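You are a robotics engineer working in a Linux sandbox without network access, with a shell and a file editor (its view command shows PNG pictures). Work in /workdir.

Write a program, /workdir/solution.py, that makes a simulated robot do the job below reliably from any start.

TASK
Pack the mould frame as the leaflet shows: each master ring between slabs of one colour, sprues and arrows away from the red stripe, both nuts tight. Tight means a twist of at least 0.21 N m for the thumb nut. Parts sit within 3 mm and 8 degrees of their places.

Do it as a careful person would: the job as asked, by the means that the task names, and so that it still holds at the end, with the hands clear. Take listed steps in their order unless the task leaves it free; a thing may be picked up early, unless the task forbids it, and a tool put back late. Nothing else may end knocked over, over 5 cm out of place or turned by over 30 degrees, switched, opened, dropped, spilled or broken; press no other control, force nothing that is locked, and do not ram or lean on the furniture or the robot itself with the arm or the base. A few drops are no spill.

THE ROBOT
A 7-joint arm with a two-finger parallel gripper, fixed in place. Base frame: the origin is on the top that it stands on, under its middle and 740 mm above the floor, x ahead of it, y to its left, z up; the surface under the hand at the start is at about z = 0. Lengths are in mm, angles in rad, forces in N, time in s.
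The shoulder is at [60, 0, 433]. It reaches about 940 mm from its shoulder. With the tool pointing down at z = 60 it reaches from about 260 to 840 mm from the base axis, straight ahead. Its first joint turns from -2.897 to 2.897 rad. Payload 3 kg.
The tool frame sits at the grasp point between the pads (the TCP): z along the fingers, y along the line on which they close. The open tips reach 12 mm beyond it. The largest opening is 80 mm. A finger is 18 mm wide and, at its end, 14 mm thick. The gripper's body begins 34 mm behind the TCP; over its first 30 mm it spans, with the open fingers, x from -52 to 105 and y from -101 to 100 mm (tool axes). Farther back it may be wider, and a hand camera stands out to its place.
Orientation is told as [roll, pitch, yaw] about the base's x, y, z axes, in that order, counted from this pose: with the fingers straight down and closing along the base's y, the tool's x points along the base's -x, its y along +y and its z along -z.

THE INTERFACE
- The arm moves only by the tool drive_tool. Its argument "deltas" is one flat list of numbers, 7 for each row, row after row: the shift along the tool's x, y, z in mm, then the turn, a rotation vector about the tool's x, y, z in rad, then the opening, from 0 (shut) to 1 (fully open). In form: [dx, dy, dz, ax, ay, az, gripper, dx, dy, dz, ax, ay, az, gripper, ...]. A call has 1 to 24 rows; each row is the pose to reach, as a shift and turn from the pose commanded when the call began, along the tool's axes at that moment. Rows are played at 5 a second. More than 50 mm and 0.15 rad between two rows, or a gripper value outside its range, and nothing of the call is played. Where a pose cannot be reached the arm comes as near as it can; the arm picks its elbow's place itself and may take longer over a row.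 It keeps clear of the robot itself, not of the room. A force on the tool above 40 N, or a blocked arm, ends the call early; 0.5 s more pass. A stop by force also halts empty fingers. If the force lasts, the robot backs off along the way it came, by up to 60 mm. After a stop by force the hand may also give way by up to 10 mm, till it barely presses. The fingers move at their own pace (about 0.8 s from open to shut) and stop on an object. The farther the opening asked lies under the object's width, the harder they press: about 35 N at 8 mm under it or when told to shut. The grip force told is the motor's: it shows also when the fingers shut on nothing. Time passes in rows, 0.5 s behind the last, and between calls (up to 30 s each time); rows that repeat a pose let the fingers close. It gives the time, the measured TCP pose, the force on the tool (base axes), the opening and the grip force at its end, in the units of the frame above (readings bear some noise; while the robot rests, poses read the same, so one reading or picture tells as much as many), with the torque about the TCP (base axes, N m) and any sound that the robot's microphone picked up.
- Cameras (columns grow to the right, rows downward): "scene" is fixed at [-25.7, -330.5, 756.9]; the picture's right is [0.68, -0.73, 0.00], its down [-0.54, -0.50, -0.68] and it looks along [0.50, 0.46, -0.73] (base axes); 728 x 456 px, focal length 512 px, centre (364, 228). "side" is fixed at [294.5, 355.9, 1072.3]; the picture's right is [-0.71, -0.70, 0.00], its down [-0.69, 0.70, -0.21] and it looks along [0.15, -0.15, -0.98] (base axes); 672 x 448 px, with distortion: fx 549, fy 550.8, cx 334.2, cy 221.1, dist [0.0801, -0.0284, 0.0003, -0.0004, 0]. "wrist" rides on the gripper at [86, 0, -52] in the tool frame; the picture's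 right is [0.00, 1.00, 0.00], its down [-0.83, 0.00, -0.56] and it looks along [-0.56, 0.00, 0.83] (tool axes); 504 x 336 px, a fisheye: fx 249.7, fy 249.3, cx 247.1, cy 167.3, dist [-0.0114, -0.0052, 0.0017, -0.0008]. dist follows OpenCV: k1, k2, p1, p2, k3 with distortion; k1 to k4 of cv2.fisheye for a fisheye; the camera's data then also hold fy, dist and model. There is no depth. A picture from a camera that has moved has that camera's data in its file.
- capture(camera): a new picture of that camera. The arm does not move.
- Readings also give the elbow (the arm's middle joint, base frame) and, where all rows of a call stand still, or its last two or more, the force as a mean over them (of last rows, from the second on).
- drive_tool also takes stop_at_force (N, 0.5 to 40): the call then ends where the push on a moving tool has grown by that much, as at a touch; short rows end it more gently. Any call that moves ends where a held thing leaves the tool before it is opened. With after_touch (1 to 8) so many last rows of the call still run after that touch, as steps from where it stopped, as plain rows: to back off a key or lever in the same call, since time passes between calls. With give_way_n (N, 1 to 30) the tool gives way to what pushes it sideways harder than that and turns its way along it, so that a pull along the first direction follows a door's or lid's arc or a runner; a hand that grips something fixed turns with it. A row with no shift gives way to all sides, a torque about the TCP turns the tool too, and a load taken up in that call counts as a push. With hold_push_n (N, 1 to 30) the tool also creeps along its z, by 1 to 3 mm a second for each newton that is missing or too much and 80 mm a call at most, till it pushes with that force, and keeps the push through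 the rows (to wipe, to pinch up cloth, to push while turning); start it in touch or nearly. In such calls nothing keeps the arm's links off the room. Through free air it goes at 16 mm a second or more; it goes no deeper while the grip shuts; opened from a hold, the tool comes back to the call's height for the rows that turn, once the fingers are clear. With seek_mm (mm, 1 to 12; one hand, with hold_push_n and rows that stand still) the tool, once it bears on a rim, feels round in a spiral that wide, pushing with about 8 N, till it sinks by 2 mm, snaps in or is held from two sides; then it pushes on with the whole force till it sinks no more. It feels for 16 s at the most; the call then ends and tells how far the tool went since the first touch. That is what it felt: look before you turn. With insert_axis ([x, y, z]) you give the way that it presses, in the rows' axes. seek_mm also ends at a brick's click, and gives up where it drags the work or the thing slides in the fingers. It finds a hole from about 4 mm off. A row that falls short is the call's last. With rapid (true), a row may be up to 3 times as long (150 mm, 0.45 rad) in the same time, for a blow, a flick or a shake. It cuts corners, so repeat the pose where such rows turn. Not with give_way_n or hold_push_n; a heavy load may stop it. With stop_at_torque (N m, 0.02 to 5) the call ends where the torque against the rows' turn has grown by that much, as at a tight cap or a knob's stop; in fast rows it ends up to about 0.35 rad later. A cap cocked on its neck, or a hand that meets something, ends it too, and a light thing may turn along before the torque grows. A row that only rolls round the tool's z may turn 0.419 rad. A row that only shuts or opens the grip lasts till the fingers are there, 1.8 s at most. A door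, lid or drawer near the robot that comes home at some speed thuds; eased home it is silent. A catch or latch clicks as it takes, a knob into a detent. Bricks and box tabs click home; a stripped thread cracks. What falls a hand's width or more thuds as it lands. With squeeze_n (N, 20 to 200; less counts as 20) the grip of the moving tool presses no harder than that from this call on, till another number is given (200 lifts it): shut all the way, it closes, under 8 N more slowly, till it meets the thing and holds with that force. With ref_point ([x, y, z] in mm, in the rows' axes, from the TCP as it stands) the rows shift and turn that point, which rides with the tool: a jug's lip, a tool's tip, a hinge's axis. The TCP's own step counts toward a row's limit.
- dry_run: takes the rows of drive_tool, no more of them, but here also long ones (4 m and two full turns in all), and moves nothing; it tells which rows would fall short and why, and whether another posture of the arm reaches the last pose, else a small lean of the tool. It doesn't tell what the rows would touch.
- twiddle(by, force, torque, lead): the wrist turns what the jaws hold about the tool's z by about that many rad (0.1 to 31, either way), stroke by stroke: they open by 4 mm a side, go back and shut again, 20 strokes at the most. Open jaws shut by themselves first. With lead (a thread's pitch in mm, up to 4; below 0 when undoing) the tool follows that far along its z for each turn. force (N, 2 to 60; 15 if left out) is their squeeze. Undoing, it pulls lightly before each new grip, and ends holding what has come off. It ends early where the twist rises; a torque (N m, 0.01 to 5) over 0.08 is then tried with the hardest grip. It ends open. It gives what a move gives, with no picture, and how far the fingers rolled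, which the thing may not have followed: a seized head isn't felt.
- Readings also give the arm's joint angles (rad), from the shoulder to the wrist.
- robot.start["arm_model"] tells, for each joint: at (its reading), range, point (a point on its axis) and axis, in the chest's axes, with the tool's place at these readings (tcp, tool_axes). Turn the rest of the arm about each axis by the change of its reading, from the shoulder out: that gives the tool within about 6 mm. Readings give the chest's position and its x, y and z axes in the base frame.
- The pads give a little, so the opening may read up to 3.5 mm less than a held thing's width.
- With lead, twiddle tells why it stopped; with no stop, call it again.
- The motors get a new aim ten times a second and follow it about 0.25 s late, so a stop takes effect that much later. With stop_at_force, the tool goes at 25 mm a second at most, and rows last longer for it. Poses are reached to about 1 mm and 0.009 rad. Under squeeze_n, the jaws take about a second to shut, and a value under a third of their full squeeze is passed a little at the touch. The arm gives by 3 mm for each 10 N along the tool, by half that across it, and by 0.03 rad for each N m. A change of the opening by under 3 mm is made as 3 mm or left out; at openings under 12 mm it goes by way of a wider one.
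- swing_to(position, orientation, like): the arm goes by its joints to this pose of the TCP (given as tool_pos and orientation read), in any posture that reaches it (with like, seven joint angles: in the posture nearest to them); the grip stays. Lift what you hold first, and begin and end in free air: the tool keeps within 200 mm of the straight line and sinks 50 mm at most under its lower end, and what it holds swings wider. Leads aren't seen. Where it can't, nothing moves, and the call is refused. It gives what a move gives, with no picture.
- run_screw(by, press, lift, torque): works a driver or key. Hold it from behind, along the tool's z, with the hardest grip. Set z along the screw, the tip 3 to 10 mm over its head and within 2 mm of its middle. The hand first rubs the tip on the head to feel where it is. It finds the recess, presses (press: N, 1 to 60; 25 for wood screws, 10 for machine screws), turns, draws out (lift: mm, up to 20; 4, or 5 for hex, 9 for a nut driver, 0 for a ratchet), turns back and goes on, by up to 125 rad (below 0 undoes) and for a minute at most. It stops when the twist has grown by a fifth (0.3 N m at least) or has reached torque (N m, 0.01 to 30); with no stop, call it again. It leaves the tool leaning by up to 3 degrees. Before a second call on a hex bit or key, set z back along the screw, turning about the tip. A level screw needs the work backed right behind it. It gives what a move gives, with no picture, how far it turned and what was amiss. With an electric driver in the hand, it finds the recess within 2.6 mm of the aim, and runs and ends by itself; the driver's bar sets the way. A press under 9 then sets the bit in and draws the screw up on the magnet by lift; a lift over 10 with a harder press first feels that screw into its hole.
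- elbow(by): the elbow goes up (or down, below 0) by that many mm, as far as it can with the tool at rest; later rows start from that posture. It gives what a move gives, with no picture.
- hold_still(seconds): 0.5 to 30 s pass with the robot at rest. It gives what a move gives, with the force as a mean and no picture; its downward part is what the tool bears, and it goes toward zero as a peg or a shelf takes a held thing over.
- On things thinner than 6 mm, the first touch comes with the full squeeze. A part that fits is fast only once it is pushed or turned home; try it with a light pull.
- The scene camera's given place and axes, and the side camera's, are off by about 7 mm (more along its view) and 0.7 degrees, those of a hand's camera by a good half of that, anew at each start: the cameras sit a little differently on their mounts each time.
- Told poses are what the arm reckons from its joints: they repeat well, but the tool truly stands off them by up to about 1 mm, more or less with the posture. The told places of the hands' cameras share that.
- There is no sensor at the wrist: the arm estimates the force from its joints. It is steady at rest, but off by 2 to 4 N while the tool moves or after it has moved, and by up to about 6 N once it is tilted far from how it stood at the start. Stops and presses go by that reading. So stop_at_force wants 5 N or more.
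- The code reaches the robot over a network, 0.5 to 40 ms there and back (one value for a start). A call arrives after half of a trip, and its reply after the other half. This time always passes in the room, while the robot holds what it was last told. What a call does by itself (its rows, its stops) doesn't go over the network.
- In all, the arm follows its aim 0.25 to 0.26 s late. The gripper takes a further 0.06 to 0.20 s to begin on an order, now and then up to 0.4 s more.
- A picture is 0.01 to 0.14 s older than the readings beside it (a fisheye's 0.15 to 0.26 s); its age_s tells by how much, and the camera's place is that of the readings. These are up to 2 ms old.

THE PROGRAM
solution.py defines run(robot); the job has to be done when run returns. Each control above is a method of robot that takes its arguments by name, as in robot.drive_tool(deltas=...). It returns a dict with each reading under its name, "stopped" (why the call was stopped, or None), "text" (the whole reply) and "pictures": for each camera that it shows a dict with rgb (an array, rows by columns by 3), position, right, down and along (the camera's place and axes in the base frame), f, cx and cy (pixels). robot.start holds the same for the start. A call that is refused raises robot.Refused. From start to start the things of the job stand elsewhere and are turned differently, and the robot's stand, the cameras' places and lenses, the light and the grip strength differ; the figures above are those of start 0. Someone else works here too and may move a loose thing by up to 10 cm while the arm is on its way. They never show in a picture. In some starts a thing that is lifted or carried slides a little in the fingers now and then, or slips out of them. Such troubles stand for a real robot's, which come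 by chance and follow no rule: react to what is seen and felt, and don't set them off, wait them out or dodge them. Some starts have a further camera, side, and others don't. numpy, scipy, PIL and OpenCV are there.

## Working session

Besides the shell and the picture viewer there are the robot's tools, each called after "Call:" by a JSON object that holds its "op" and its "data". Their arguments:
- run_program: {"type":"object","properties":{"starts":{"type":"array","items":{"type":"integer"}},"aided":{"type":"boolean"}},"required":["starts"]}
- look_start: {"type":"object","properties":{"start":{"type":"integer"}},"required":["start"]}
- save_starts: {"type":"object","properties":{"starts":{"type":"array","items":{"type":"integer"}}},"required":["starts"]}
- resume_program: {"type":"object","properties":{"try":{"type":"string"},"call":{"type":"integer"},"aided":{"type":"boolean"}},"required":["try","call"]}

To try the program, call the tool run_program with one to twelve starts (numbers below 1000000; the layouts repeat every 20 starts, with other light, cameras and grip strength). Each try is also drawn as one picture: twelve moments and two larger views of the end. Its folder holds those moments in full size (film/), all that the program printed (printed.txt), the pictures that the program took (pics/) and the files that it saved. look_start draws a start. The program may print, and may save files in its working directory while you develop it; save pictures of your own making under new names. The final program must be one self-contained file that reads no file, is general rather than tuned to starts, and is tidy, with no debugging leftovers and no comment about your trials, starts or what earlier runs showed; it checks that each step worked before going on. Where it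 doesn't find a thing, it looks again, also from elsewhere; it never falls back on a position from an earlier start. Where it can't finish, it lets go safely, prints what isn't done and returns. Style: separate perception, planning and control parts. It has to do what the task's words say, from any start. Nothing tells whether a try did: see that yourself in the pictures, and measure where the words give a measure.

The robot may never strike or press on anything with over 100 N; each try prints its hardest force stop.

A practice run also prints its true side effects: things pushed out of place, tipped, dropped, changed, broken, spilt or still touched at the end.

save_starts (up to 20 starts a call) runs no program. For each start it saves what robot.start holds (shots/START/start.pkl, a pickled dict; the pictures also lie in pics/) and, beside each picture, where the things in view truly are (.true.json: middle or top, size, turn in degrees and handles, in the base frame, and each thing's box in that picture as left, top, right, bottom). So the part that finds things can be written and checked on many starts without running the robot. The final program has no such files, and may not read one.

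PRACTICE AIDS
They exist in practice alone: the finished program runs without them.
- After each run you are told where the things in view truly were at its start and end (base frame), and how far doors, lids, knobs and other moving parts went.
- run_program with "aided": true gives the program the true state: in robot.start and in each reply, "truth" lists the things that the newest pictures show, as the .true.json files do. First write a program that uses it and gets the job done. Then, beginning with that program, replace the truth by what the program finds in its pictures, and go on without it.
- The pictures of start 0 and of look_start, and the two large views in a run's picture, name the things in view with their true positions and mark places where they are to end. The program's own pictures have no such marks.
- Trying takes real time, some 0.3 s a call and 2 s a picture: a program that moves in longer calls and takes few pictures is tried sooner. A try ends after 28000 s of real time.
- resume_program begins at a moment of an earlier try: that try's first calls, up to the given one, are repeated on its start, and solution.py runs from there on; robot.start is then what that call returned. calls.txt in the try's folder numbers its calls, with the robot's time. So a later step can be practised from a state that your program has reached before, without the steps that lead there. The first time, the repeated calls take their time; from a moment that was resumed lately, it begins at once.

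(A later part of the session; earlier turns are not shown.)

```bash
cd /workdir && cat src/00_head.py && cat src/30_planning.py
```

```text
"""Packs the mould frame: pins, frame, beds, rings, frame, covers, press plate, nuts.

Lengths are in mm and angles in rad. A pose is a 4 x 4 matrix in the robot's base frame.
A part's own frame lies under its middle, z up; its y is the way of its sprue or arrow.
"""
import copy
import itertools

import cv2
import numpy as np
from scipy.spatial.transform import Rotation


# ======================================================================================
# Geometry
# ======================================================================================

def pose(x=0.0, y=0.0, z=0.0, yaw=0.0):
    c, s = np.cos(yaw), np.sin(yaw)
    return np.array([[c, -s, 0, x], [s, c, 0, y], [0, 0, 1, z], [0, 0, 0, 1]], float)


def rigid(axes, origin):
    frame = np.eye(4)
    frame[:3, :3], frame[:3, 3] = axes, origin
    return frame


def poses_of(turns, origins):
    frames = np.tile(np.eye(4), (len(origins), 1, 1))
    frames[:, :3, :3], frames[:, :3, 3] = turns.as_matrix(), origins
    return frames


def motion(step):
    """The pose of six numbers: a shift and a rotation vector."""
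    return rigid(Rotation.from_rotvec(step[3:]).as_matrix(), step[:3])


def step_of(frame):
    return np.r_[frame[:3, 3], Rotation.from_matrix(frame[:3, :3]).as_rotvec()]


def turn(x=0.0, y=0.0, z=0.0):
    return motion([0, 0, 0, x, y, z])


def about(point, change):
    """A turn or other motion, made about a point."""
    return pose(*point) @ change @ pose(*-point)


def inverse(frame):
    return rigid(frame[:3, :3].T, -frame[:3, :3].T @ frame[:3, 3])


def carry(frame, points):
    return np.asarray(points, float) @ frame[:3, :3].T + frame[:3, 3]


def carry_each(frames, points):
    """The points as each of many poses carries them."""
    return points @ frames[:, :3, :3].transpose(0, 2, 1) + frames[:, None, :3, 3]


def raised(frame, by):
    return pose(z=by) @ frame


def at_height(frame, z):
    return raised(frame, z - frame[2, 3])


def yaw_of(frame):
    return np.arctan2(-frame[0, 1], frame[1, 1])


def tilt_of(frame):
    return np.arccos(np.clip(frame[2, 2], -1, 1))


def apart(a, b):
    return np.linalg.norm(a[:2, 3] - b[:2, 3])


def wrap(angle, period=2 * np.pi):
    return (angle + period / 2) % period - period / 2


def unit(vectors):
    return vectors / (np.linalg.norm(vectors, axis=-1, keepdims=True) + 1e-12)


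def grid(radius, cell, z=0.0):
    steps = np.arange(-int(radius / cell), int(radius / cell) + 1) * cell
    x, y = np.meshgrid(steps, steps)
    return np.dstack([x, y, np.full(x.shape, z)])


def box_distance(points, low, high):
    """Signed distance of points from an axis-parallel box."""
    out = np.maximum(np.subtract(low, points), np.subtract(points, high))
    return np.linalg.norm(np.maximum(out, 0), axis=-1) + np.minimum(out.max(axis=-1), 0)


# ======================================================================================
# Planning
# ======================================================================================

DOWN = turn(y=np.pi)                          # the tool's axes with the fingers straight down
FOLDED = 222.0                                # how near the wrist may come to the shoulder


def lean_of(tool):
    """The rotation vector that tips the fingers from straight down to where they point."""
    return unit(np.cross((0, 0, -1), tool[:3, 2])) * (np.pi - tilt_of(tool))


def heading_of(tool):
    """The tool's yaw without its lean."""
    return yaw_of(turn(*-lean_of(tool)) @ tool)


class Reach:
    """Which tool poses the arm can take, and at which joint angles."""

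    def __init__(self, start):
        model, chest = start["arm_model"], np.array(start["chest position"])
        self.points, self.axes = model["point"] + chest, unit(np.array(model["axis"]))
        self.angles = np.array(model["at"])
        self.tool = rigid(Rotation.from_matrix(np.transpose(model["tool_axes"])).as_matrix(), model["tcp"] + chest)
        self.shoulder, elbow, wrist = self.points[[1, 3, 5]]
        self.upper_arm, self.forearm = np.linalg.norm([elbow - self.shoulder, wrist - elbow], axis=1)
        x, y, z = carry(inverse(self.tool), wrist)
        self.crank, self.hand = np.hypot(x, y), -z
        self.roll_middle, self.roll_half = -np.mean(model["range"][6]), np.ptp(model["range"][6]) / 2
        self.least_bend = self.bend(self.tool) - self.angles[5] + model["range"][5][0]

    def radius(self, point):
        return np.linalg.norm(point[:2] - self.shoulder[:2])

    def bearing(self, point):
        return np.arctan2(point[1] - self.shoulder[1], point[0] - self.shoulder[0])

    def outward(self, tool, by):
        """The pose shifted away from the arm's column, if `by` is over 0."""
        return pose(*unit(tool[:2, 3] - self.shoulder[:2]) * max(0, by)) @ tool

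    def roll(self, tool):
        """How far the last joint is from the middle of its range."""
        return wrap(yaw_of(tool) - self.bearing(carry(tool, (0, 0, -self.hand))) - self.roll_middle)

    def span(self, tool):
        """The distance from the shoulder to the wrist."""
        x, y, z = carry(inverse(tool), self.shoulder)
        return np.hypot(np.hypot(x, y) - self.crank, z + self.hand)

    def bend(self, tool):
        """How far the hand is bent inward from the line of the forearm."""
        head = carry(tool, (0, 0, -self.hand))
        lean = np.arctan2(unit(head[:2] - self.shoulder[:2]) @ tool[:2, 2], -tool[2, 2])
        out = self.radius(head) - self.crank * np.cos(lean)
        down = self.shoulder[2] - head[2] + self.crank * np.sin(lean)
        span = np.hypot(out, down)
        cosine = (span ** 2 + self.forearm ** 2 - self.upper_arm ** 2) / (2 * self.forearm * span)
        return np.arctan2(out, down) - np.arccos(min(cosine, 1)) - lean

    def slack(self, tool):
        """The room that is left to the nearest limit; below 0 the pose is out of reach."""
        span, off_column = self.span(tool), self.radius(carry(tool, (0, 0, -self.hand))) - 225
        wrist = min(100 * (self.roll_half - 0.12 - abs(self.roll(tool))), 300 * (self.bend(tool) - self.least_bend) - 5)
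        return min(self.upper_arm + self.forearm - 3 - span, span - FOLDED, off_column, wrist)

    def tool_at(self, angles):
        frame = np.eye(4)
        turns = Rotation.from_rotvec(self.axes * (angles - self.angles)[:, None]).as_matrix()
        for axes, point in zip(turns, self.points):
            frame = frame @ rigid(axes, point - axes @ point)
        return frame @ self.tool

    def posture(self, tool, like=None):
        """The joint angles for a tool pose: near the given ones, else with the elbow upright."""
        if like is None:
            like = np.array([self.bearing(tool[:, 3]), 0.7, 0, 2.0, 0, 0.4, -self.roll(tool) - self.roll_middle])
        angles, scale, twists = like.copy(), np.array([1, 1, 1, 300, 300, 300]), [2, 4]
        for _ in range(12):
            back = inverse(self.tool_at(angles))
            slopes = np.array([scale * step_of(back @ self.tool_at(angles + d)) * 1e3 for d in np.eye(7) / 1e3]).T
            gaps = np.r_[scale * step_of(back @ tool), 30 * (like - angles)[twists]]
            change = np.linalg.lstsq(np.vstack([slopes, 30 * np.eye(7)[twists]]), gaps, rcond=None)[0]
            angles += change * 0.4 / max(0.4, np.abs(change).max())
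        return angles


def clearance(tool, opening, obstacles):
    """The least distance of the hand from the obstacles' points."""
    points = carry(inverse(tool), obstacles)
    points = points[np.abs(points[:, :2]).max(axis=1) < 140]
    return min(box_distance(points, *box).min(initial=30) for box in finger_boxes(opening) + HAND_BOXES)


def lowest(tool, boxes):
    corners = [corner for low, high in boxes for corner in itertools.product(*zip(low, high))]
    return carry(tool, corners)[:, 2].min()


def clears_bench(tool, opening):
    return lowest(tool, finger_boxes(opening)) > 0.4 and lowest(tool, HAND_BOXES) > 4


def hold_at(x, y, tips, yaw, lean=0.0):
    """The tool's pose over a point, with the finger tips at the height `tips`."""
    return pose(x, y, tips + TIP * np.cos(lean) + 9 * abs(np.sin(lean)), yaw) @ DOWN @ turn(y=lean)


class Grasp:
    """The tool's pose in a part's frame, with the width between the pads."""

    def __init__(self, tool, width, cost=0.0, spare=10.0):
        self.tool, self.width, self.cost, self.opening = tool, width, cost, min(80.0, width + spare)


ACROSS, ALONG, ALL_ROUND = (np.pi / 2, -np.pi / 2), (0, np.pi), np.radians(np.arange(0, 360, 15))
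NUT_GRIP, NUT_WIDTH = 4.0, 29.5               # the height of the finger tips on a nut, and their gap


def fitting_grasps(model):
    """The grasps with which a part can be put in its place."""
    if model is PIN:
        leans = np.radians(np.arange(-24, 25, 6))
        return [Grasp(hold_at(0, 0, 18, yaw, lean), 7.5) for yaw in ALL_ROUND for lean in leans]
    if model is NUT:
        return [Grasp(hold_at(0, 0, NUT_GRIP, yaw), NUT_WIDTH) for yaw in ALL_ROUND]
    if model is FRAME:
        return [Grasp(hold_at(0, 0, 2, yaw), 69.8) for yaw in ACROSS]
    if model is PLATE:
        return [Grasp(hold_at(0, 0, 9, yaw), 60) for yaw in ACROSS]
    if model is RING:
        holds = [(1.8, yaw + skew, 22.2, 4 * abs(skew)) for yaw in ACROSS for skew in (-0.6, -0.3, 0, 0.3, 0.6)]
    else:
        holds = [(4, yaw, 44.9, 0) for yaw in ACROSS] + [(4, yaw, 60.8, 2) for yaw in ALONG]
    return [Grasp(hold_at(0, 0, tips, yaw), width, cost + (10 - spare) / 3, spare)
            for tips, yaw, width, cost in holds for spare in (10, 6)]


def fetching_grasps(model):
    """The grasps with which a part can be shifted to where it is easier to take."""
    if model is PIN:
        return fitting_grasps(model)
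    if model is NUT:
        holds = [(0, 0, tips, yaw, NUT_WIDTH, tips / 2, 10) for yaw in ALL_ROUND for tips in (4, 10)]
    elif model is FRAME:
        bars = [(0, y, 69.8, abs(y) / 3) for y in (-18, -9, 0, 9, 18)]
        bars += [(-29, 0, 11.8, 2), (29, 0, 11.8, 2), (-96, 0, 30, 6), (96, 0, 30, 6)]
        holds = [(x, y, 2, yaw, width, cost, 10) for x, y, width, cost in bars for yaw in ACROSS]
    elif model is PLATE:
        holds = [(0, 0, 9, yaw, 60, 0, 10) for yaw in ACROSS] + [(0, 0, 9, yaw, 13, 2, 10) for yaw in ALONG]
    elif model is RING:
        holds = [(0, 0, tips, yaw + skew, 22.2, abs(skew) + tips, 8)
                 for yaw in ACROSS for skew in np.linspace(-0.75, 0.75, 7) for tips in (1.8, 5.5)]
        holds += [(0, 12.7, 1.2, yaw, 47.6, 5, 8) for yaw in ALONG] + [(0, 29, 1.2, yaw, 8, 7, 10) for yaw in ACROSS]
    else:
        sides = [(0, y, yaw, 44.9) for y in (-24, -12, 0, 12, 24) for yaw in ACROSS]
        sides += [(x, 0, yaw, 60.8) for x in (-17, -9, 0, 9, 17) for yaw in ALONG]
        holds = [(x, y, tips, yaw + skew, width, abs(x + y) / 6 + tips + 25 * abs(skew), 10 + 40 * abs(skew))
                 for x, y, yaw, width in sides for tips, skew in ((2, 0), (7, 0), (2, -0.25), (2, 0.25))]
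    leans = np.radians(np.arange(-20, 41, 5))
    return [Grasp(hold_at(x, y, tips, yaw, lean), *rest) for x, y, tips, yaw, *rest in holds for lean in leans]


def turning_grasps(part):
    """The level grasps along its y with which a part that has tipped over can be turned back."""
    pivots = {PIN: [((0, 0, z), 7.5, abs(z - 19) / 12) for z in (7, 19, 31)],
              NUT: [((0, 0, 11), NUT_WIDTH, 1)], RING: [((0, 12.7, 4.5), 47.6, 1)],
              **dict.fromkeys(SLABS, [((x, 0, 7), 60.8, abs(x) / 10) for x in (-12, 0, 12)])}
    on_pads = ((0, 4), (0, 9), (-4, 8), (4, 8), (-6.5, 10), (6.5, 10))
    upright = rigid(part.pose[:3, :3].T, 0) @ pose(yaw=yaw_of(part.pose))
    turns = [upright @ pose(yaw=yaw) @ DOWN @ turn(y=lean) for yaw in ALONG for lean in np.radians(range(-36, 55, 3))]
    return [Grasp(pose(*pivot) @ axes @ pose(-u, 0, -v), width, cost + np.hypot(u, v) / 2)
            for pivot, width, cost in pivots.get(part.model, ()) for axes in turns for u, v in on_pads]


def end_grasps(part):
    """The grasps on the foot and the top of a part that lies on its side, also with the pads' very corners."""
    length = part.model.high[2]
    ways = itertools.product(np.radians(np.arange(0, 360, 5)), ACROSS, (0, -5, 5, -8, 8, -9.7, 9.7), (9, 10.3, 11.6))
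    return [Grasp(pose(0, 0, length / 2, yaw) @ turn(x=side) @ pose(-u, 0, -v), length, u * u / 12 + 2 * v - 6, 8)
            for yaw, side, u, v in ways]


def any_grasps(part):
    """All grasps that suit the way in which a part lies."""
    grasps = fetching_grasps(part.model)
    if part.model in SLABS and tilt_of(part.pose) > 2:
        for grasp in grasps:
            grasp.tool = inverse(part.pose) @ part.turned_over().pose @ grasp.tool
    return grasps if part.is_level else grasps + turning_grasps(part) + end_grasps(part)


def turned_back(part):
    """The part on the bench, turned towards upright as far as one grasp allows.

    A pin stands on either end, and a ring sinks flat from half way.
    """
    rest = part.model.nearest_rest(tilt_of(part.pose))
    swing = np.radians(76 if part.model is NUT else 82)
    tilts = {PIN: (0, np.pi), RING: [np.pi / 4]}.get(part.model, [max(0, rest - swing)])
    return [part.tipped(tilt).grounded() for tilt in tilts if rest]


def ways_to_turn(part):
    """The part's pose; for a part that lies on its head, one for each way in which it can be turned back."""
    if tilt_of(part.pose) < 3.1:
        return [part.pose]
    yaws = np.add(yaw_of(part.pose), ALONG if part.model.period else ALL_ROUND[::2])
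    return [pose(*part.pose[:3, 3], yaw) @ turn(y=part.model.rests[-1]) for yaw in yaws]


def keeping_clear(grasps, parts):
    """The grasps with which the hand keeps off the bench for at least one of the parts' poses."""
    return [grasp for grasp in grasps if any(clears_bench(part.pose @ grasp.tool, grasp.opening) for part in parts)]


def equal_poses(model, place):
    """The poses in which the part looks as it does in this one."""
    return [place @ pose(yaw=yaw) for yaw in np.arange(0, 2 * np.pi - 0.01, model.period or np.pi / 12)]


class Step:
    """A part and its seat on the base plate.

    Counted from the seat, the part is lined up at `hover` and comes to rest at `rest`,
    and the finger tips have to stay over `rim`.
    """

    def __init__(self, model, seat, hover, rim, rest=0.0):
        self.model, self.seat, self.hover, self.rim, self.rest = model, seat, hover, rim, rest


def packing_steps():
    first, second, top = BASE_TOP, BASE_TOP + LAYER, BASE_TOP + 2 * LAYER
    over_studs, thread = STUD_TOP + 3, 6 * PITCH
    return ([Step(PIN, pose(x, y, 5, -0.7 * np.sign(x)), 12, 9) for x, y in BUSHES]
            + [Step(FRAME, pose(z=first), over_studs - first, 0)]
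            + [Step(bed, pose(x, 0, first), 15, LAYER) for bed, x in zip(BEDS, WINDOWS)]
            + [Step(RING, pose(x, CAVITY_Y, second - 4.5), 8, 4.5) for x in WINDOWS]
            + [Step(FRAME, pose(z=second), over_studs - second, 4.5)]
            + [Step(cover, pose(x, 0, second), 15, LAYER) for cover, x in zip(COVERS, WINDOWS)]
            + [Step(PLATE, pose(z=top), over_studs - top, 0)]
            + [Step(NUT, pose(x, y, top + PLATE_THICK), over_studs - top - PLATE_THICK, 0, thread) for x, y in STUDS])


def is_seated(part, seat, proud):
    """Whether a part is in its seat, or at most so far over it."""
    x, y, z = part.middle - Thing(part.model, seat).middle
    turned = wrap(yaw_of(part.pose) - yaw_of(seat), part.model.period) if part.model.period else 0
    return np.hypot(x, y) < 2.5 and -2 < z < proud and abs(turned) < 0.1 and tilt_of(part.pose) < 0.08 + proud / 50


class Planner:
    def __init__(self, reach):
        self.reach = reach
        self.area = np.float32([reach.shoulder[:2]])          # the outline of what is known to be bench
        self.barred = []                                      # the tool's poses in grasps that have just failed

    def note_bench(self, point):
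        self.area = cv2.convexHull(np.float32([*self.area, point[:2]]))[:, 0]

    def off_bench(self, point):
        return -cv2.pointPolygonTest(self.area, point[:2].tolist(), True)

    def cost(self, tool, opening, obstacles):
        """How awkward a tool pose is; infinite where it is out of reach or would collide."""
        slack = min(self.reach.slack(tool), self.reach.slack(raised(tool, 40)))
        if slack < 0 or not clears_bench(tool, opening) or self.off_bench(carry(tool, (0, 0, -self.reach.hand))) > 110:
            return np.inf
        room = clearance(tool, opening, obstacles)
        return np.inf if room < 1 else 30 / (slack + 5) + 12 / (room + 1)

    def is_barred(self, tool):
        changes = (inverse(tool) @ other for other in self.barred)
        return any(np.linalg.norm(c[:3, 3]) < 6 and abs(c[1, 1]) > 0.9 and c[2, 2] > 0.98 for c in changes)

    def ranked(self, grasps, part, obstacles):
        """The grasps that are possible, with their costs, the best first."""
        options = []
        for grasp in grasps:
            tool = part.pose @ grasp.tool
            cost = np.inf if self.is_barred(tool) else self.cost(tool, grasp.opening, obstacles)
            options.append((cost + grasp.cost + 12 * (np.pi - tilt_of(tool)), grasp))
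        return sorted((option for option in options if option[0] < np.inf), key=lambda option: option[0])

    def grasp_to_fit(self, part, seat, obstacles):
        """The cost of the best grasp to bring a part to its seat, that grasp, and the part's pose there."""
        best = (np.inf, None, None)
        if not part.is_level:
            return best
        for taking, grasp in self.ranked(fitting_grasps(part.model), part, obstacles)[:14]:
            for place in equal_poses(part.model, seat):
                tool = place @ grasp.tool
                off_front = abs(wrap(yaw_of(tool) - yaw_of(seat) - np.pi / 2))
                rolled = abs(self.reach.roll(tool) - self.reach.roll(part.pose @ grasp.tool))
                cost = taking + off_front + rolled / 3
                if cost < best[0]:
                    cost += self.cost(raised(tool, 10), grasp.width + 6, obstacles) / 2
                    best = min(best, (cost, grasp, place), key=lambda option: option[0])
        return best

    def free_places(self, part, obstacles, raised_floor):
        """The part at free places on the bench, or on a thing that serves as a floor; the nearest first."""
        changes = itertools.product(grid(342, 18).reshape(-1, 3), ALL_ROUND[::3] - np.pi)
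        for shift, yaw in sorted(changes, key=lambda change: np.linalg.norm(change[0]) + 80 * abs(change[1])):
            middle = part.middle + shift
            if self.off_bench(middle) < 0 and 290 < self.reach.radius(middle) < 740:
                foot = raised_floor.model.level if raised_floor and raised_floor.gap(middle) < -18 else 0
                there = Thing(part.model, about(part.middle, pose(*shift[:2], foot, yaw)) @ part.pose)
                beside = obstacles[(obstacles[:, 2] > foot + 1) & (obstacles[:, 2] < 101)]
                if there.gap(beside).min() > max(12, 30 - part.model.radius):
                    yield there

    def is_handy(self, part, seat, obstacles):
        """Whether a part at this pose is easy to take to its seat."""
        grasp = self.grasp_to_fit(part, seat, obstacles)[1]
        return grasp is not None and self.cost(part.pose @ grasp.tool, grasp.opening, obstacles) < 3

    def grasp_to_fetch(self, part, seat, obstacles, raised_floor, turning):
        """A grasp and a free pose at which the part is turned more upright, or else is easier to take; or None."""
        def first_easy(options, there):
            return next((g for g in options if self.cost(there.pose @ g.tool, g.opening, obstacles) < 4), None)

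        resting = part.resting()
        goals = turned_back(part) if turning else [resting]
        grasps = [grasp for _, grasp in self.ranked(keeping_clear(any_grasps(part), goals), part, obstacles)]
        onward = keeping_clear(keeping_clear(turning_grasps(resting), turned_back(resting)), [resting])
        for goal in goals:
            suited = keeping_clear(grasps, [goal])[:12]
            for there in self.free_places(goal, obstacles, raised_floor) if suited else ():
                grasp = first_easy(suited, there)
                if grasp and (turning or first_easy(onward, there) or self.is_handy(there, seat, obstacles)):
                    return grasp, there.pose
        return None

    def push(self, part, obstacles):
        """Two poses of the shut fingers: behind a part, and where they have pushed it into the open; or None."""
        if part.points[:, 2].max() > part.resting().points[:, 2].max() + 2:
            return None
        options, walls = [(np.inf, None)], obstacles[(obstacles[:, 2] < 101) & (part.gap(obstacles) < 220)]
        for yaw, aside, spin in itertools.product(np.radians(range(0, 360, 5)), (0, -4, 4, -8, 8), ACROSS + ALONG):
            course = pose(*part.middle[:2], 0, yaw)
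            tool = course @ hold_at(carry(inverse(course), part.points)[:, 0].min() - 18, aside, 1.5, spin)
            worst = 0
            for length in range(0, 190, 12):
                shift = pose(*length * course[:3, 0])
                worst = max(worst, self.cost(shift @ tool, 1, obstacles))
                gap = Thing(part.model, shift @ part.pose).gap(walls).min(initial=25) if worst < np.inf else -np.inf
                if gap < -3 or self.off_bench(carry(shift, part.middle)) > 20:
                    break
                if length > 20 and gap > 12:
                    options.append((worst + abs(aside) / 2 + length / 8 - gap, (tool, shift @ tool)))
        return min(options, key=lambda option: option[0])[1]

    def drag(self, part, obstacles):
        """Two poses of the shut fingers: on top of a part, and where they have drawn it into the open; or None."""
        points, options = part.points, []
        walls = obstacles[obstacles[:, 2] > points[:, 2].min() + 3]

        def openness(shift):
            gaps = [Thing(part.model, pose(*share * shift) @ part.pose).gap(walls).min() for share in (0.3, 1)]
            return np.minimum(gaps, 20).sum() - abs(self.reach.radius(part.middle + shift) - 500) / 10

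        shift = max((carry(pose(yaw=yaw), (35, 0, 0)) for yaw in ALL_ROUND), key=openness)
        tops = points[points[:, 2] > points[:, 2].max() - 0.7]
        for top, yaw, aside in itertools.product(tops[::len(tops) // 12 + 1], ALL_ROUND, (0, -6, 6)):
            tool = hold_at(*top[:2], top[2] - 1.5, yaw) @ pose(aside)
            ends = tool, pose(*shift) @ tool
            off_middle = np.linalg.norm(np.cross(top - part.middle, unit(shift))[2])
            options.append((sum(self.cost(end, 1, obstacles) for end in ends) + (abs(aside) + off_middle) / 4, ends))
        cost, ends = min(options, key=lambda option: option[0])
        return ends if cost < np.inf else None

    def viewpoint(self, target, height, obstacles, yaw, avoid=()):
        """A tool pose, near this yaw but not near those to avoid, from which the hand camera sees a point well."""
        options = []
        slants, lifts = (0.45, 0.3, 0.6, 0.1, 0.75, -0.1), (0, 50, 110, 180)
        for turned, slant, aside, lift in itertools.product(ALL_ROUND - np.pi, slants, (0, -0.5, 0.5), lifts):
            eye = height + lift + 52 - target[2]
            tool = pose(*target[:2], height + lift, yaw + turned) @ pose(86 - eye * np.tan(slant), eye * aside) @ DOWN
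            repeated = sum(abs(wrap(yaw + turned - yaw_of(other))) < 1.3 for other in avoid)
            options.append((abs(turned) + 3 * abs(slant - 0.45) + 4 * abs(aside) + lift / 40 + 8 * repeated, tool))
        for _, tool in sorted(options, key=lambda option: option[0]):
            if self.reach.slack(tool) > 15 and clearance(tool, 80, obstacles) > 12:
                return tool
        return None

    def between(self, a, b, share):
        """A pose on the way from a to b that keeps the last joint within its range."""
        spin = wrap(heading_of(b) - heading_of(a))
        wanted = self.reach.roll(b) - self.reach.roll(a) + self.reach.bearing(b[:, 3]) - self.reach.bearing(a[:, 3])
        spin += 2 * np.pi * np.round((wanted - spin) / (2 * np.pi)) * (abs(spin) > 0.2)
        axes = turn(*(1 - share) * lean_of(a) + share * lean_of(b)) @ pose(yaw=heading_of(a) + share * spin) @ DOWN
        return rigid(axes[:3, :3], a[:3, 3] + share * (b[:3, 3] - a[:3, 3]))

    def swing(self, tool, angles, goal, obstacles):
        """Poses over the tool and over the goal between which the arm can go by its joints, and its last angles."""
        for height in range(100, 420, 40):
            ends = [at_height(end, max(end[2, 3], height)) for end in (tool, goal)]
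            first, last = self.reach.posture(ends[0], angles), self.reach.posture(ends[1])
            way = [self.reach.tool_at(first + share * (last - first)) for share in np.linspace(0, 1, 25)[1:-1]]
            if all(lowest(p, finger_boxes(80) + HAND_BOXES) > 62 and clearance(p, 80, obstacles) > 12 for p in way):
                return ends[0], ends[1], last
        return None

    def safe_height(self, tool, load, obstacles):
        """The least height at which the tool, and a load in the tool's frame, pass over this place."""
        height = 75.0
        if load:
            carried = Thing(load.model, tool @ load.pose)
            standing = obstacles[len(STAND):]
            under = standing[carried.gap(standing) < 22, 2].max(initial=16 if load.model.radius < 60 else 42)
            height = under + 12 + tool[2, 3] - carried.points[:, 2].min()
        while height < 330 and clearance(at_height(tool, height), 80, obstacles) < 8:
            height += 10
        return height

    def route(self, a, b, load, obstacles):
        """Waypoints from a to b that stay low but clear, and keep off the arm's column."""
        reach = self.reach
        turned = max(abs(reach.roll(b) - reach.roll(a)), np.linalg.norm(lean_of(b) - lean_of(a)))
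        count = int(max(apart(a, b) / 30, turned / 0.26)) + 1
        way = [self.between(a, b, k / count) for k in range(count + 1)]
        least = min(280.0, reach.radius(a[:, 3]), reach.radius(b[:, 3]))
        way = [reach.outward(tool, least - reach.radius(tool[:, 3])) for tool in way]
        heights = [a[2, 3]] + [self.safe_height(tool, load, obstacles) for tool in way[1:-1]] + [b[2, 3]]
        heights = np.maximum(heights, min(a[2, 3], b[2, 3]))
        way = [at_height(tool, max(heights[max(k - 1, 0):k + 2])) for k, tool in enumerate(way)]
        return [reach.outward(tool, 1.3 * (FOLDED - 5 - reach.span(tool))) for tool in way] + [b]
```

```bash
cd /workdir && cat src/10_models.py && cat dev/build.py dev/debug.py dev/ed.py dev/lg.sh tmp/x_nut2.py
```

```text
# ======================================================================================
# Shapes of the parts and of the hand
# ======================================================================================
# An edge is a row of six numbers: a point on it and its direction.

def polyline(corners, z, pitch, closed=True):
    corners = [np.array([x, y, z], float) for x, y in corners]
    rows = []
    for a, b in zip(corners, corners[1:] + corners[:closed]):
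        count = max(1, int((np.linalg.norm(b - a) - 2) / pitch))
        rows += [np.r_[a + (b - a) * (k + 1) / (count + 1), unit(b - a)] for k in range(count)]
    return np.array(rows)


class Rect:
    def __init__(self, width, depth, x=0.0, y=0.0):
        self.half, self.middle = np.array([width, depth]) / 2, np.array([x, y])
        self.reach = self.half.max()
        self.corners = self.middle + np.array([[-1, -1], [1, -1], [1, 1], [-1, 1]]) * self.half

    def distance(self, points):
        return box_distance(points[..., :2], self.middle - self.half, self.middle + self.half)

    def rim(self, z, pitch):
        return polyline(self.corners, z, pitch)


class Disc:
    def __init__(self, radius, x=0.0, y=0.0):
        self.radius, self.middle = radius, np.array([x, y])
        self.reach, self.corners = radius, np.zeros((0, 2))

    def distance(self, points):
        return np.linalg.norm(points[..., :2] - self.middle, axis=-1) - self.radius

    def rim(self, z, pitch):
        count = int(2 * np.pi * self.radius / min(pitch, 2.0))
        a = np.arange(count) * 2 * np.pi / count
        out = np.c_[np.cos(a), np.sin(a)]
        return np.c_[self.middle + self.radius * out, 0 * a + z, -out[:, 1], out[:, 0], 0 * a]


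class Prism:
    """An upright body with holes through it."""

    def __init__(self, outline, foot, top, colour, holes=()):
        self.outline, self.foot, self.top, self.colour, self.holes = outline, foot, top, colour, holes

    def plan_distance(self, points):
        distance = self.outline.distance(points)
        for hole in self.holes:
            distance = np.maximum(distance, -hole.distance(points))
        return distance

    def contains(self, points):
        inside = (points[..., 2] > self.foot) & (points[..., 2] < self.top)
        inside[inside] = self.plan_distance(points[inside]) < -0.02
        return inside

    def rims(self, pitch):
        tops = [shape.rim(self.top, pitch) for shape in (self.outline, *self.holes)]
        return np.vstack(tops + [self.outline.rim(self.foot, pitch)[::2]])

    def spots(self, pitch):
        """Points spread over the top face."""
        points = grid(self.outline.reach, pitch, self.top).reshape(-1, 3) + [*self.outline.middle, 0]
        return points[self.plan_distance(points) < -0.3]

    def crown(self):
        """A few points that mark the top."""
        return np.vstack([self.spots(9), np.insert(self.outline.corners, 2, self.top, axis=1)])

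    def contours(self, eye):
        if isinstance(self.outline, Rect):
            return np.zeros((0, 6))
        (x, y), radius = self.outline.middle, self.outline.radius
        return Rod((x, y, self.foot), (x, y, self.top), radius, radius, self.colour).contours(eye)


class Rod:
    """A cylinder or cone from point a to point b. `ends` says which end faces show a rim."""

    def __init__(self, a, b, radius_a, radius_b, colour, ends=()):
        self.a, self.b = np.array(a, float), np.array(b, float)
        self.radii, self.colour, self.ends = (radius_a, radius_b), colour, ends
        self.length, self.axis = np.linalg.norm(self.b - self.a), unit(self.b - self.a)

    def distance(self, points):
        along = (points - self.a) @ self.axis
        across = np.linalg.norm(points - self.a - along[..., None] * self.axis, axis=-1)
        across -= np.interp(along, (0, self.length), self.radii)
        return np.maximum(across, np.abs(along - self.length / 2) - self.length / 2)

    def plan_distance(self, points):
        return self.distance(points * [1, 1, 0] + [0, 0, (self.a[2] + self.b[2]) / 2])

    def contains(self, points):
        return self.distance(points) < -0.1

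    def rims(self, pitch):
        axes = Rotation.align_vectors([self.axis], [[0, 0, 1]])[0].as_matrix()
        rims = [Disc(self.radii[end]).rim(end * self.length, pitch) for end in self.ends]
        return np.vstack([np.c_[self.a + r[:, :3] @ axes.T, r[:, 3:] @ axes.T] for r in rims] + [np.zeros((0, 6))])

    def spots(self, pitch):
        return np.linspace(self.a, self.b, int(self.length / pitch) + 2)[1:-1]

    def crown(self):
        return self.spots(9)

    def contours(self, eye):
        share = np.linspace(0, 1, max(3, int(self.length / 1.5) + 1))[1:-1, None]
        side = unit(np.cross(self.axis, eye - self.a))
        rows = []
        for sign in (-1, 1):
            a, b = self.a + sign * self.radii[0] * side, self.b + sign * self.radii[1] * side
            rows.append(np.c_[a + share * (b - a), np.tile(unit(b - a), (len(share), 1))])
        return np.vstack(rows)


class Model:
    """The shape and colours of a kind of part.

    `level` is the height of its main top face, and `period` the turn after which it looks
    the same (0 for a round part). `marks` are further edges, `paint` coloured patches, `faint`
    bodies that hardly show, and `rests` the tilts about its y, in degrees, at which it can lie.
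    """

    def __init__(self, name, bodies, level, period, pitch, marks=(), paint=(), faint=(), rests=(0,)):
        self.name, self.bodies, self.level, self.period = name, bodies, level, period
        self.marks, self.paint, self.rests = marks, paint, np.radians(rests)
        self.rims = np.vstack([body.rims(pitch) for body in bodies] + list(marks))
        sides = [body.contours(eye)[:, :3] for body in (*bodies, *faint) for eye in 300 * np.eye(3)[:2]]
        self.points = np.vstack([self.rims[:, :3]] + sides + [body.crown() for body in bodies])
        self.low, self.high = self.points.min(axis=0), self.points.max(axis=0)
        self.radius = np.linalg.norm(self.points[:, :2], axis=1).max()
        self.span = np.linalg.norm(self.high - self.low)
        cloud, inside = np.random.default_rng(0).uniform(self.low, self.high, (4000, 3)), {}
        for body in bodies:
            inside[body.colour] = inside.get(body.colour, False) | body.contains(cloud)
        self.fill = {colour: cloud[within][:50] for colour, within in inside.items()}

    def nearest_rest(self, tilt):
        return self.rests[np.abs(self.rests - tilt).argmin()]

    def edges(self, eye):
        return np.vstack([self.rims] + [body.contours(eye) for body in self.bodies])

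    def plan_distance(self, points):
        return np.min([body.plan_distance(points) for body in self.bodies], axis=0)

    def hides(self, points, eye):
        """Which points (own frame) the part hides from the eye."""
        reach = np.r_[0.6, 1.2, 2:12:1.5, 12:100:3]
        rays = points[:, None] + reach[:, None] * unit(eye - points)[:, None]
        near = np.all((rays > self.low - 5) & (rays < self.high + 5), axis=-1)
        near[near] = np.any([body.contains(rays[near]) for body in self.bodies], axis=0)
        return near.any(axis=1)


class Stack:
    """The base plate with what is packed on it, as one model. Its things have poses on the plate."""

    def __init__(self, base):
        self.things, self.radius, self.period = [base], base.model.radius, base.model.period

    def edges(self, eye):
        own = [(thing.pose, thing.model.edges(carry(inverse(thing.pose), eye))) for thing in self.things]
        return np.vstack([np.c_[carry(place, rows[:, :3]), rows[:, 3:] @ place[:3, :3].T] for place, rows in own])

    def hides(self, points, eye):
        hidden = np.zeros(len(points), bool)
        for thing in self.things[::-1]:
            back = inverse(thing.pose)
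            hidden[~hidden] = thing.model.hides(carry(back, points[~hidden]), carry(back, eye))
        return hidden


COLOURS = ("pink", "orange", "blue")          # as the leaflet has them, along the base plate's x
WINDOWS = (-58.0, 0.0, 58.0)
STUDS = ((-96.0, 0.0), (96.0, 0.0))
BUSHES = ((-96.0, -29.0), (96.0, 29.0))
BASE_TOP, LAYER, PLATE_THICK, STUD_TOP = 14.0, 12.0, 6.0, 56.0
CAVITY_Y = -8.0
PITCH = 1.25                                  # of the studs' thread


def slab_models(colour):
    body = [Prism(Rect(44.9, 60.8), 2, LAYER, colour)]
    groove = Disc(12.2, 0, CAVITY_Y).rim(LAYER, 2)
    cavity = [groove[(np.abs(groove[:, 0]) > 3) | (groove[:, 1] < CAVITY_Y)], Disc(7.25, 0, CAVITY_Y).rim(LAYER, 2)]
    cavity += [polyline([(3.0 * side, 4), (5.4 * side, 30)], LAYER, 2, closed=False) for side in (-1, 1)]
    half = [(2.85, -19.5), (2.85, 5.8), (11.1, 5.8)]
    arrow = polyline(half + [(0, 23.6)] + [(-x, y) for x, y in half[::-1]], LAYER, 1.5)
    return [Model(f"{colour} {kind}", body, LAYER, 2 * np.pi, 3, marks, rests=(0, 90, 179.9))
            for kind, marks in (("bed", cavity), ("cover", [arrow]))]


def squashed(slab, across, width):
    """A slab as it looks when a grip across it, or else along it, presses it to this width."""
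    body = slab.bodies[0]
    size = 2 * body.outline.half
    strain = 1 - (width + 0.15) / size[0 if across else 1]
    scale = 1 + strain * np.array([-1, 0.3] if across else [0.3, -1])
    marks = [rows * [*scale, 1, 1, 1, 1] for rows in slab.marks]
    pressed = Prism(Rect(*size * scale), body.foot, body.top, body.colour)
    return Model(slab.name, [pressed], LAYER, slab.period, 3, marks)


HOLES = [Disc(4.3, x, y) for x, y in STUDS + BUSHES]
STRIPE = Rect(200, 9, 0, -49.5)
BASE = Model("base plate",
             [Prism(Rect(240, 108), 0, BASE_TOP, "grey")]
             + [Rod((x, y, 37), (x, y, STUD_TOP), 3.7, 3.7, "grey", ends=[1]) for x, y in STUDS],
             BASE_TOP, 2 * np.pi, 5,
             [polyline([(-100, -54), (-100, -45), (100, -45), (100, -54)], BASE_TOP, 3, closed=False)]
             + [Disc(radius, x, y).rim(BASE_TOP, 1.5) for x, y in BUSHES for radius in (3.55, 7.65)],
             paint=[(STRIPE, "red")], faint=[Rod((x, y, BASE_TOP), (x, y, 37), 4, 4, "grey") for x, y in STUDS])
HOLDER = Model("pin holder", [Prism(Rect(100, 40), 0, 12, "grey")], 12, np.pi, 3)
PIN = Model("guide pin", [Rod((0, 0, 3), (0, 0, 35), 3.8, 3.8, "brass"),
                          Rod((0, 0, 35), (0, 0, 38), 3.8, 2.8, "brass", ends=[1]),
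                          Rod((0, 0, 0), (0, 0, 3), 2.8, 3.8, "brass", ends=[0])], 38, 0, 1.5, rests=(0, 90))
FRAME = Model("window frame",
              [Prism(Rect(222, 86), 0, LAYER, "grey", HOLES + [Rect(46.2, 62.2, x) for x in WINDOWS])],
              LAYER, np.pi, 5)
PLATE = Model("press plate", [Prism(Rect(222, 86), 0, PLATE_THICK, "grey", HOLES),
                              Prism(Rect(59, 13), PLATE_THICK, 28, "grey")], PLATE_THICK, np.pi, 4)
RING = Model("master ring", [Prism(Disc(11.1), 0, 9, "grey", [Disc(9.6)]),
                             Rod((0, 11, 4.5), (0, 27, 4.5), 1.8, 1.8, "brass"),
                             Rod((0, 27, 4.5), (0, 36.5, 4.5), 1.8, 4.4, "brass", ends=[1])],
             9, 2 * np.pi, 2, rests=(0, 90))
NUT = Model("thumb nut", [Prism(Disc(8), 0, 6, "brass"), Prism(Disc(14.7), 6, 16, "brass", [Disc(4.6)])],
            16, 0, 2, [Disc(4.6).rim(0, 2)], rests=(0, 42, 90, 179.9))
BEDS, COVERS = zip(*[slab_models(colour) for colour in COLOURS])
SLABS = BEDS + COVERS
LEAFLET, LEAFLET_LEAN = Rect(420, 297, 0, 148.5), turn(x=np.radians(60))   # it stands on its foot edge

TIP = 12.0                                    # how far the pads reach beyond the TCP


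def finger_boxes(opening):
    """The fingers as boxes (low corner, high corner) in the tool frame."""
    gap = opening / 2
    right = [((-9, gap, -10), (9, gap + 14, TIP)), ((-10, gap + 6, -18), (10, gap + 21, -7)),
             ((-11, gap + 9, -45), (11, gap + 27, -16))]
    return right + [((low[0], -high[1], low[2]), (high[0], -low[1], high[2])) for low, high in right]


HAND_BOXES = [((-45, -101, -45), (36, 101, -34)), ((-52, -101, -260), (36, 101, -45)),
              ((36, -25, -56), (98, 25, -48)), ((36, -25, -260), (108, 25, -56))]
STAND = np.vstack([Rect(356, 362, -21, 44).rim(z, 8)[:, :3] for z in (78, 100)])   # the plate under the arm


"""build.py [final] | [first last [rundir]] [extra.py]"""
import sys,glob,pickle,zlib,base64
src=''.join(open(f).read() for f in sorted(glob.glob('/workdir/src/*.py')))
a=sys.argv[1:];extra=''
if a and a[-1].endswith('.py'): extra=open(a.pop()).read()
if a==['final']:
    src=''.join(l for l in src.splitlines(True) if '# DBG' not in l).rstrip()+'\n'
else:
    first,last=(int(a[0]),int(a[1])) if a else (0,99);res=None
    if len(a)>2:
        n,_,k=a[2].partition('_');d=glob.glob(f'/workdir/runs/{int(n):03d}_start{k or "*"}')[0];st=pickle.load(open(d+'/dbg.pkl','rb'))['states'][first]
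        res=base64.b64encode(zlib.compress(pickle.dumps(st))).decode();print('resume',d.split('/')[-1],'call',st['call'])
    src+=open('/workdir/dev/debug.py').read()+f'_FIRST,_LAST,_RESUME={first},{last},{res!r}\n'+extra
compile(src,'solution.py','exec');open('/workdir/solution.py','w').write(src)


# ---- development harness ----
import pickle as _pk, io as _io, base64 as _b64, zlib as _zl, time as _tm, traceback as _tb
_LOG = []; _PICS = []; _N = [0]; _T = [0.0]
_MODELS = {m.name: m for m in list(globals().values()) + list(SLABS) if isinstance(m, Model)}
def _fmt(a):
    if isinstance(a, np.ndarray) and a.shape == (4, 4):
        s = step_of(a)
        if np.linalg.norm(s[3:]) < 0.3: return '[%.2f %.2f %.2f|%.0f %.0f %.0f]' % (*s[:3], *s[3:] * 1e3)
        return '[%.1f %.1f %.1f|yaw %.1f tilt %.1f]' % (*s[:3], np.degrees(yaw_of(a)), np.degrees(tilt_of(a)))
    if isinstance(a, np.ndarray): return '(' + ' '.join('%.2f' % x for x in a.ravel()) + ')'
    if isinstance(a, (float, np.floating)): return '%.2f' % a
    return str(a)
def _pack(t): return ([_pack(x) for x in t.model.things] if isinstance(t.model, Stack) else t.model.name, t.pose.copy(), t.support)
def _unpack(p):
    if isinstance(p[0], str): return Thing(_MODELS[p[0]], p[1], p[2])
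    st = Stack(_unpack(p[0][0])); st.things = [_unpack(x) for x in p[0]]; return Thing(st, p[1], p[2])
def log(*a, pic=None):
    line = '%d %.0fs ' % (_N[0], _T[0]) + ' '.join(_fmt(x) for x in a)
    if pic:
        v, ts = pic; line += ' #%d' % len(_PICS)
        _PICS.append(dict(line=line, lens={k: x for k, x in v.lens.items() if k != 'rgb'}, opening=v.opening, mount=(v.mount.on_tool, v.mount.bias, v.mount.correction), things=[_pack(t) for t in ts]))
    _LOG.append(line)
class _Spy:
    def __init__(s, r): s.r = r; s.start = r.start; s.Refused = r.Refused; s.calls = []; s.n = 0
    def __getattr__(s, name):
        def f(**kw):
            d = getattr(s.r, name)(**kw); _N[0] += 1; _T[0] = d.get('time', _T[0])
            if name == 'capture':
                for p in d['pictures'].values(): p['n'] = s.n; p['cam'] = kw['camera']
                s.n += kw['camera'] == 'wrist'
            else:
                known = ('time', 'tool_pos', 'orientation', 'wrist_force', 'ft_torque', 'grip_', 'joint', 'elbow', 'chest')
                extra = ' / '.join(l for l in d['text'].split('\n') if not l.startswith(known))
                opts = {k: v for k, v in kw.items() if k != 'deltas'}
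                s.calls.append('%d %s %s rows %d t %s p %s o %s F %s M %s g %s %s q %s | %s' % (_N[0], name, opts, len(kw.get('deltas', ())) // 7, d.get('time'), d.get('tool_pos'), d.get('orientation'), d.get('wrist_force'), d.get('ft_torque'), d.get('grip_width'), d.get('grip_force'), d.get('joint angles'), extra))
                extra = ' / '.join(l for l in extra.split(' / ') if not l.startswith(('mean force', 'stops so far')))
                if d['stopped'] or extra.strip(): log('!!', name, extra[:400])
            return d
        return f
def _state(job):
    m = job.arm.mount
    return dict(call=_N[0], pairs=m.pairs[:40], corr=m.correction, on=m.on_tool, bias=m.bias, mould=_pack(job.mould), bench=[_pack(t) for t in job.loose], aim=job.arm.aim, opening=job.arm.opening, places=job.planner.area, leaflet=job.leaflet.astype(np.float32))
def _restore(job, s):
    m = job.arm.mount; m.pairs, m.correction, m.on_tool, m.bias = s['pairs'], s['corr'], s['on'], s['bias']
    job.mould = _unpack(s['mould']); job.stack = job.mould.model; [job.planner.note_bench(p) for p in s["places"]]; job.leaflet = s.get('leaflet', job.leaflet); job.loose = [_unpack(t) for t in s['bench'] if t[0] != 'leaflet']
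    job.arm.aim, job.arm.opening = s["aim"], s["opening"]; _N[0] = s['call']
def _nutyaw(arm):
    d = arm.robot.r.capture(camera='wrist'); T = d.get('truth', []); T = T['things'] if isinstance(T, dict) and 'things' in T else T; _N[0] += 1
    return [(t['yaw'], t['foot_top_z'][0]) for t in T if 'nut' in t['name'] and np.hypot(*(np.array(t['centre'][:2]) - arm.pose[:2, 3])) < 10]
_sd, _tt = Arm.spin_down, Job.tighten
def _sd2(arm, *a): arm.y0 = _nutyaw(arm); _sd(arm, *a); arm.y1 = _nutyaw(arm)
def _tt2(job): _tt(job); y = _nutyaw(job.arm); a = job.arm; log('NUT', a.y0, a.y1, y, y and a.y0 and (a.y0[0][0] - y[0][0]) % 360)
Arm.spin_down, Job.tighten = _sd2, _tt2
def run(robot):
    spy = _Spy(robot); job = Job(spy); states = {}; t0 = _tm.time()
    try:
        if _RESUME: _restore(job, _pk.loads(_zl.decompress(_b64.b64decode(_RESUME))))
        else: job.prepare()
        _before(job)
        for k, step in enumerate(packing_steps()):
            if _FIRST <= k <= _LAST:
                states[k] = _state(job); log('== step', k, step.model.name, 'real %d' % (_tm.time() - t0)); job.fit(step)
        states[_LAST + 1] = _state(job)
        _extra(job); log('DONE')
    except Exception: log(_tb.format_exc()[-900:])
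    log('real', _tm.time() - t0, 'cpu', _tm.process_time())
    open('log.txt', 'w').write('\n'.join(_LOG) + '\n'); open('replies.txt', 'w').write('\n'.join(spy.calls) + '\n')
    _pk.dump(dict(pics=_PICS, states=states), open('dbg.pkl', 'wb'))
def _extra(job): pass
def _before(job): pass
def sub(p,a,b,cnt=1):
    s=open(p).read();assert a in s,(p,a);open(p,'w').write(s.replace(a,b) if cnt==0 else s.replace(a,b,cnt))
def between(p,a,b,new):
    s=open(p).read();i=s.index(a);j=s.index(b,i) if b else len(s);open(p,'w').write(s[:i]+new+s[j:])
H,M,P,L,C,J=['/workdir/src/'+n+'.py' for n in ('00_head','10_models','20_perception','30_planning','40_control','50_job')]
#!/bin/bash
# lg.sh run_start from-regex to-regex [width] [lines] [exclude]
r=${1%_*};k=${1#*_}
grep -v "survey\|strays" /workdir/runs/$(printf %03d $r)_start$k/log.txt | awk '!s[$1 $3]++' | sed 's/; the commanded.*//' | sed -n "/$2/,/$3/p" | grep -vE "${6:-stroke|FAIL stopped}" | cut -c1-${4:-170} | head -${5:-40}
def _tr(arm):
    d = arm.robot.r.capture(camera='wrist'); T = d.get('truth', []); T = T['things'] if isinstance(T, dict) and 'things' in T else T; _N[0] += 1
    return [(t['name'].split()[-2][:3], *t['centre'], t['yaw'], *t['foot_top_z']) for t in T if 'plate' in t['name'] or 'nut' in t['name'] and t['centre'][2] > 30]
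_gn=Arm.grip_nut
def _gn2(arm):
    f=arm.force;p=arm.pose;_gn(arm);log('G',arm.pose[:3,3]-arm.aim[:3,3],arm.pose[:3,3]-p[:3,3],arm.force-f,_tr(arm))
Arm.grip_nut=_gn2
_tw=Arm.twist
def _tw2(arm):
    r=_tw(arm);log('T',_tr(arm));return r
Arm.twist=_tw2
```

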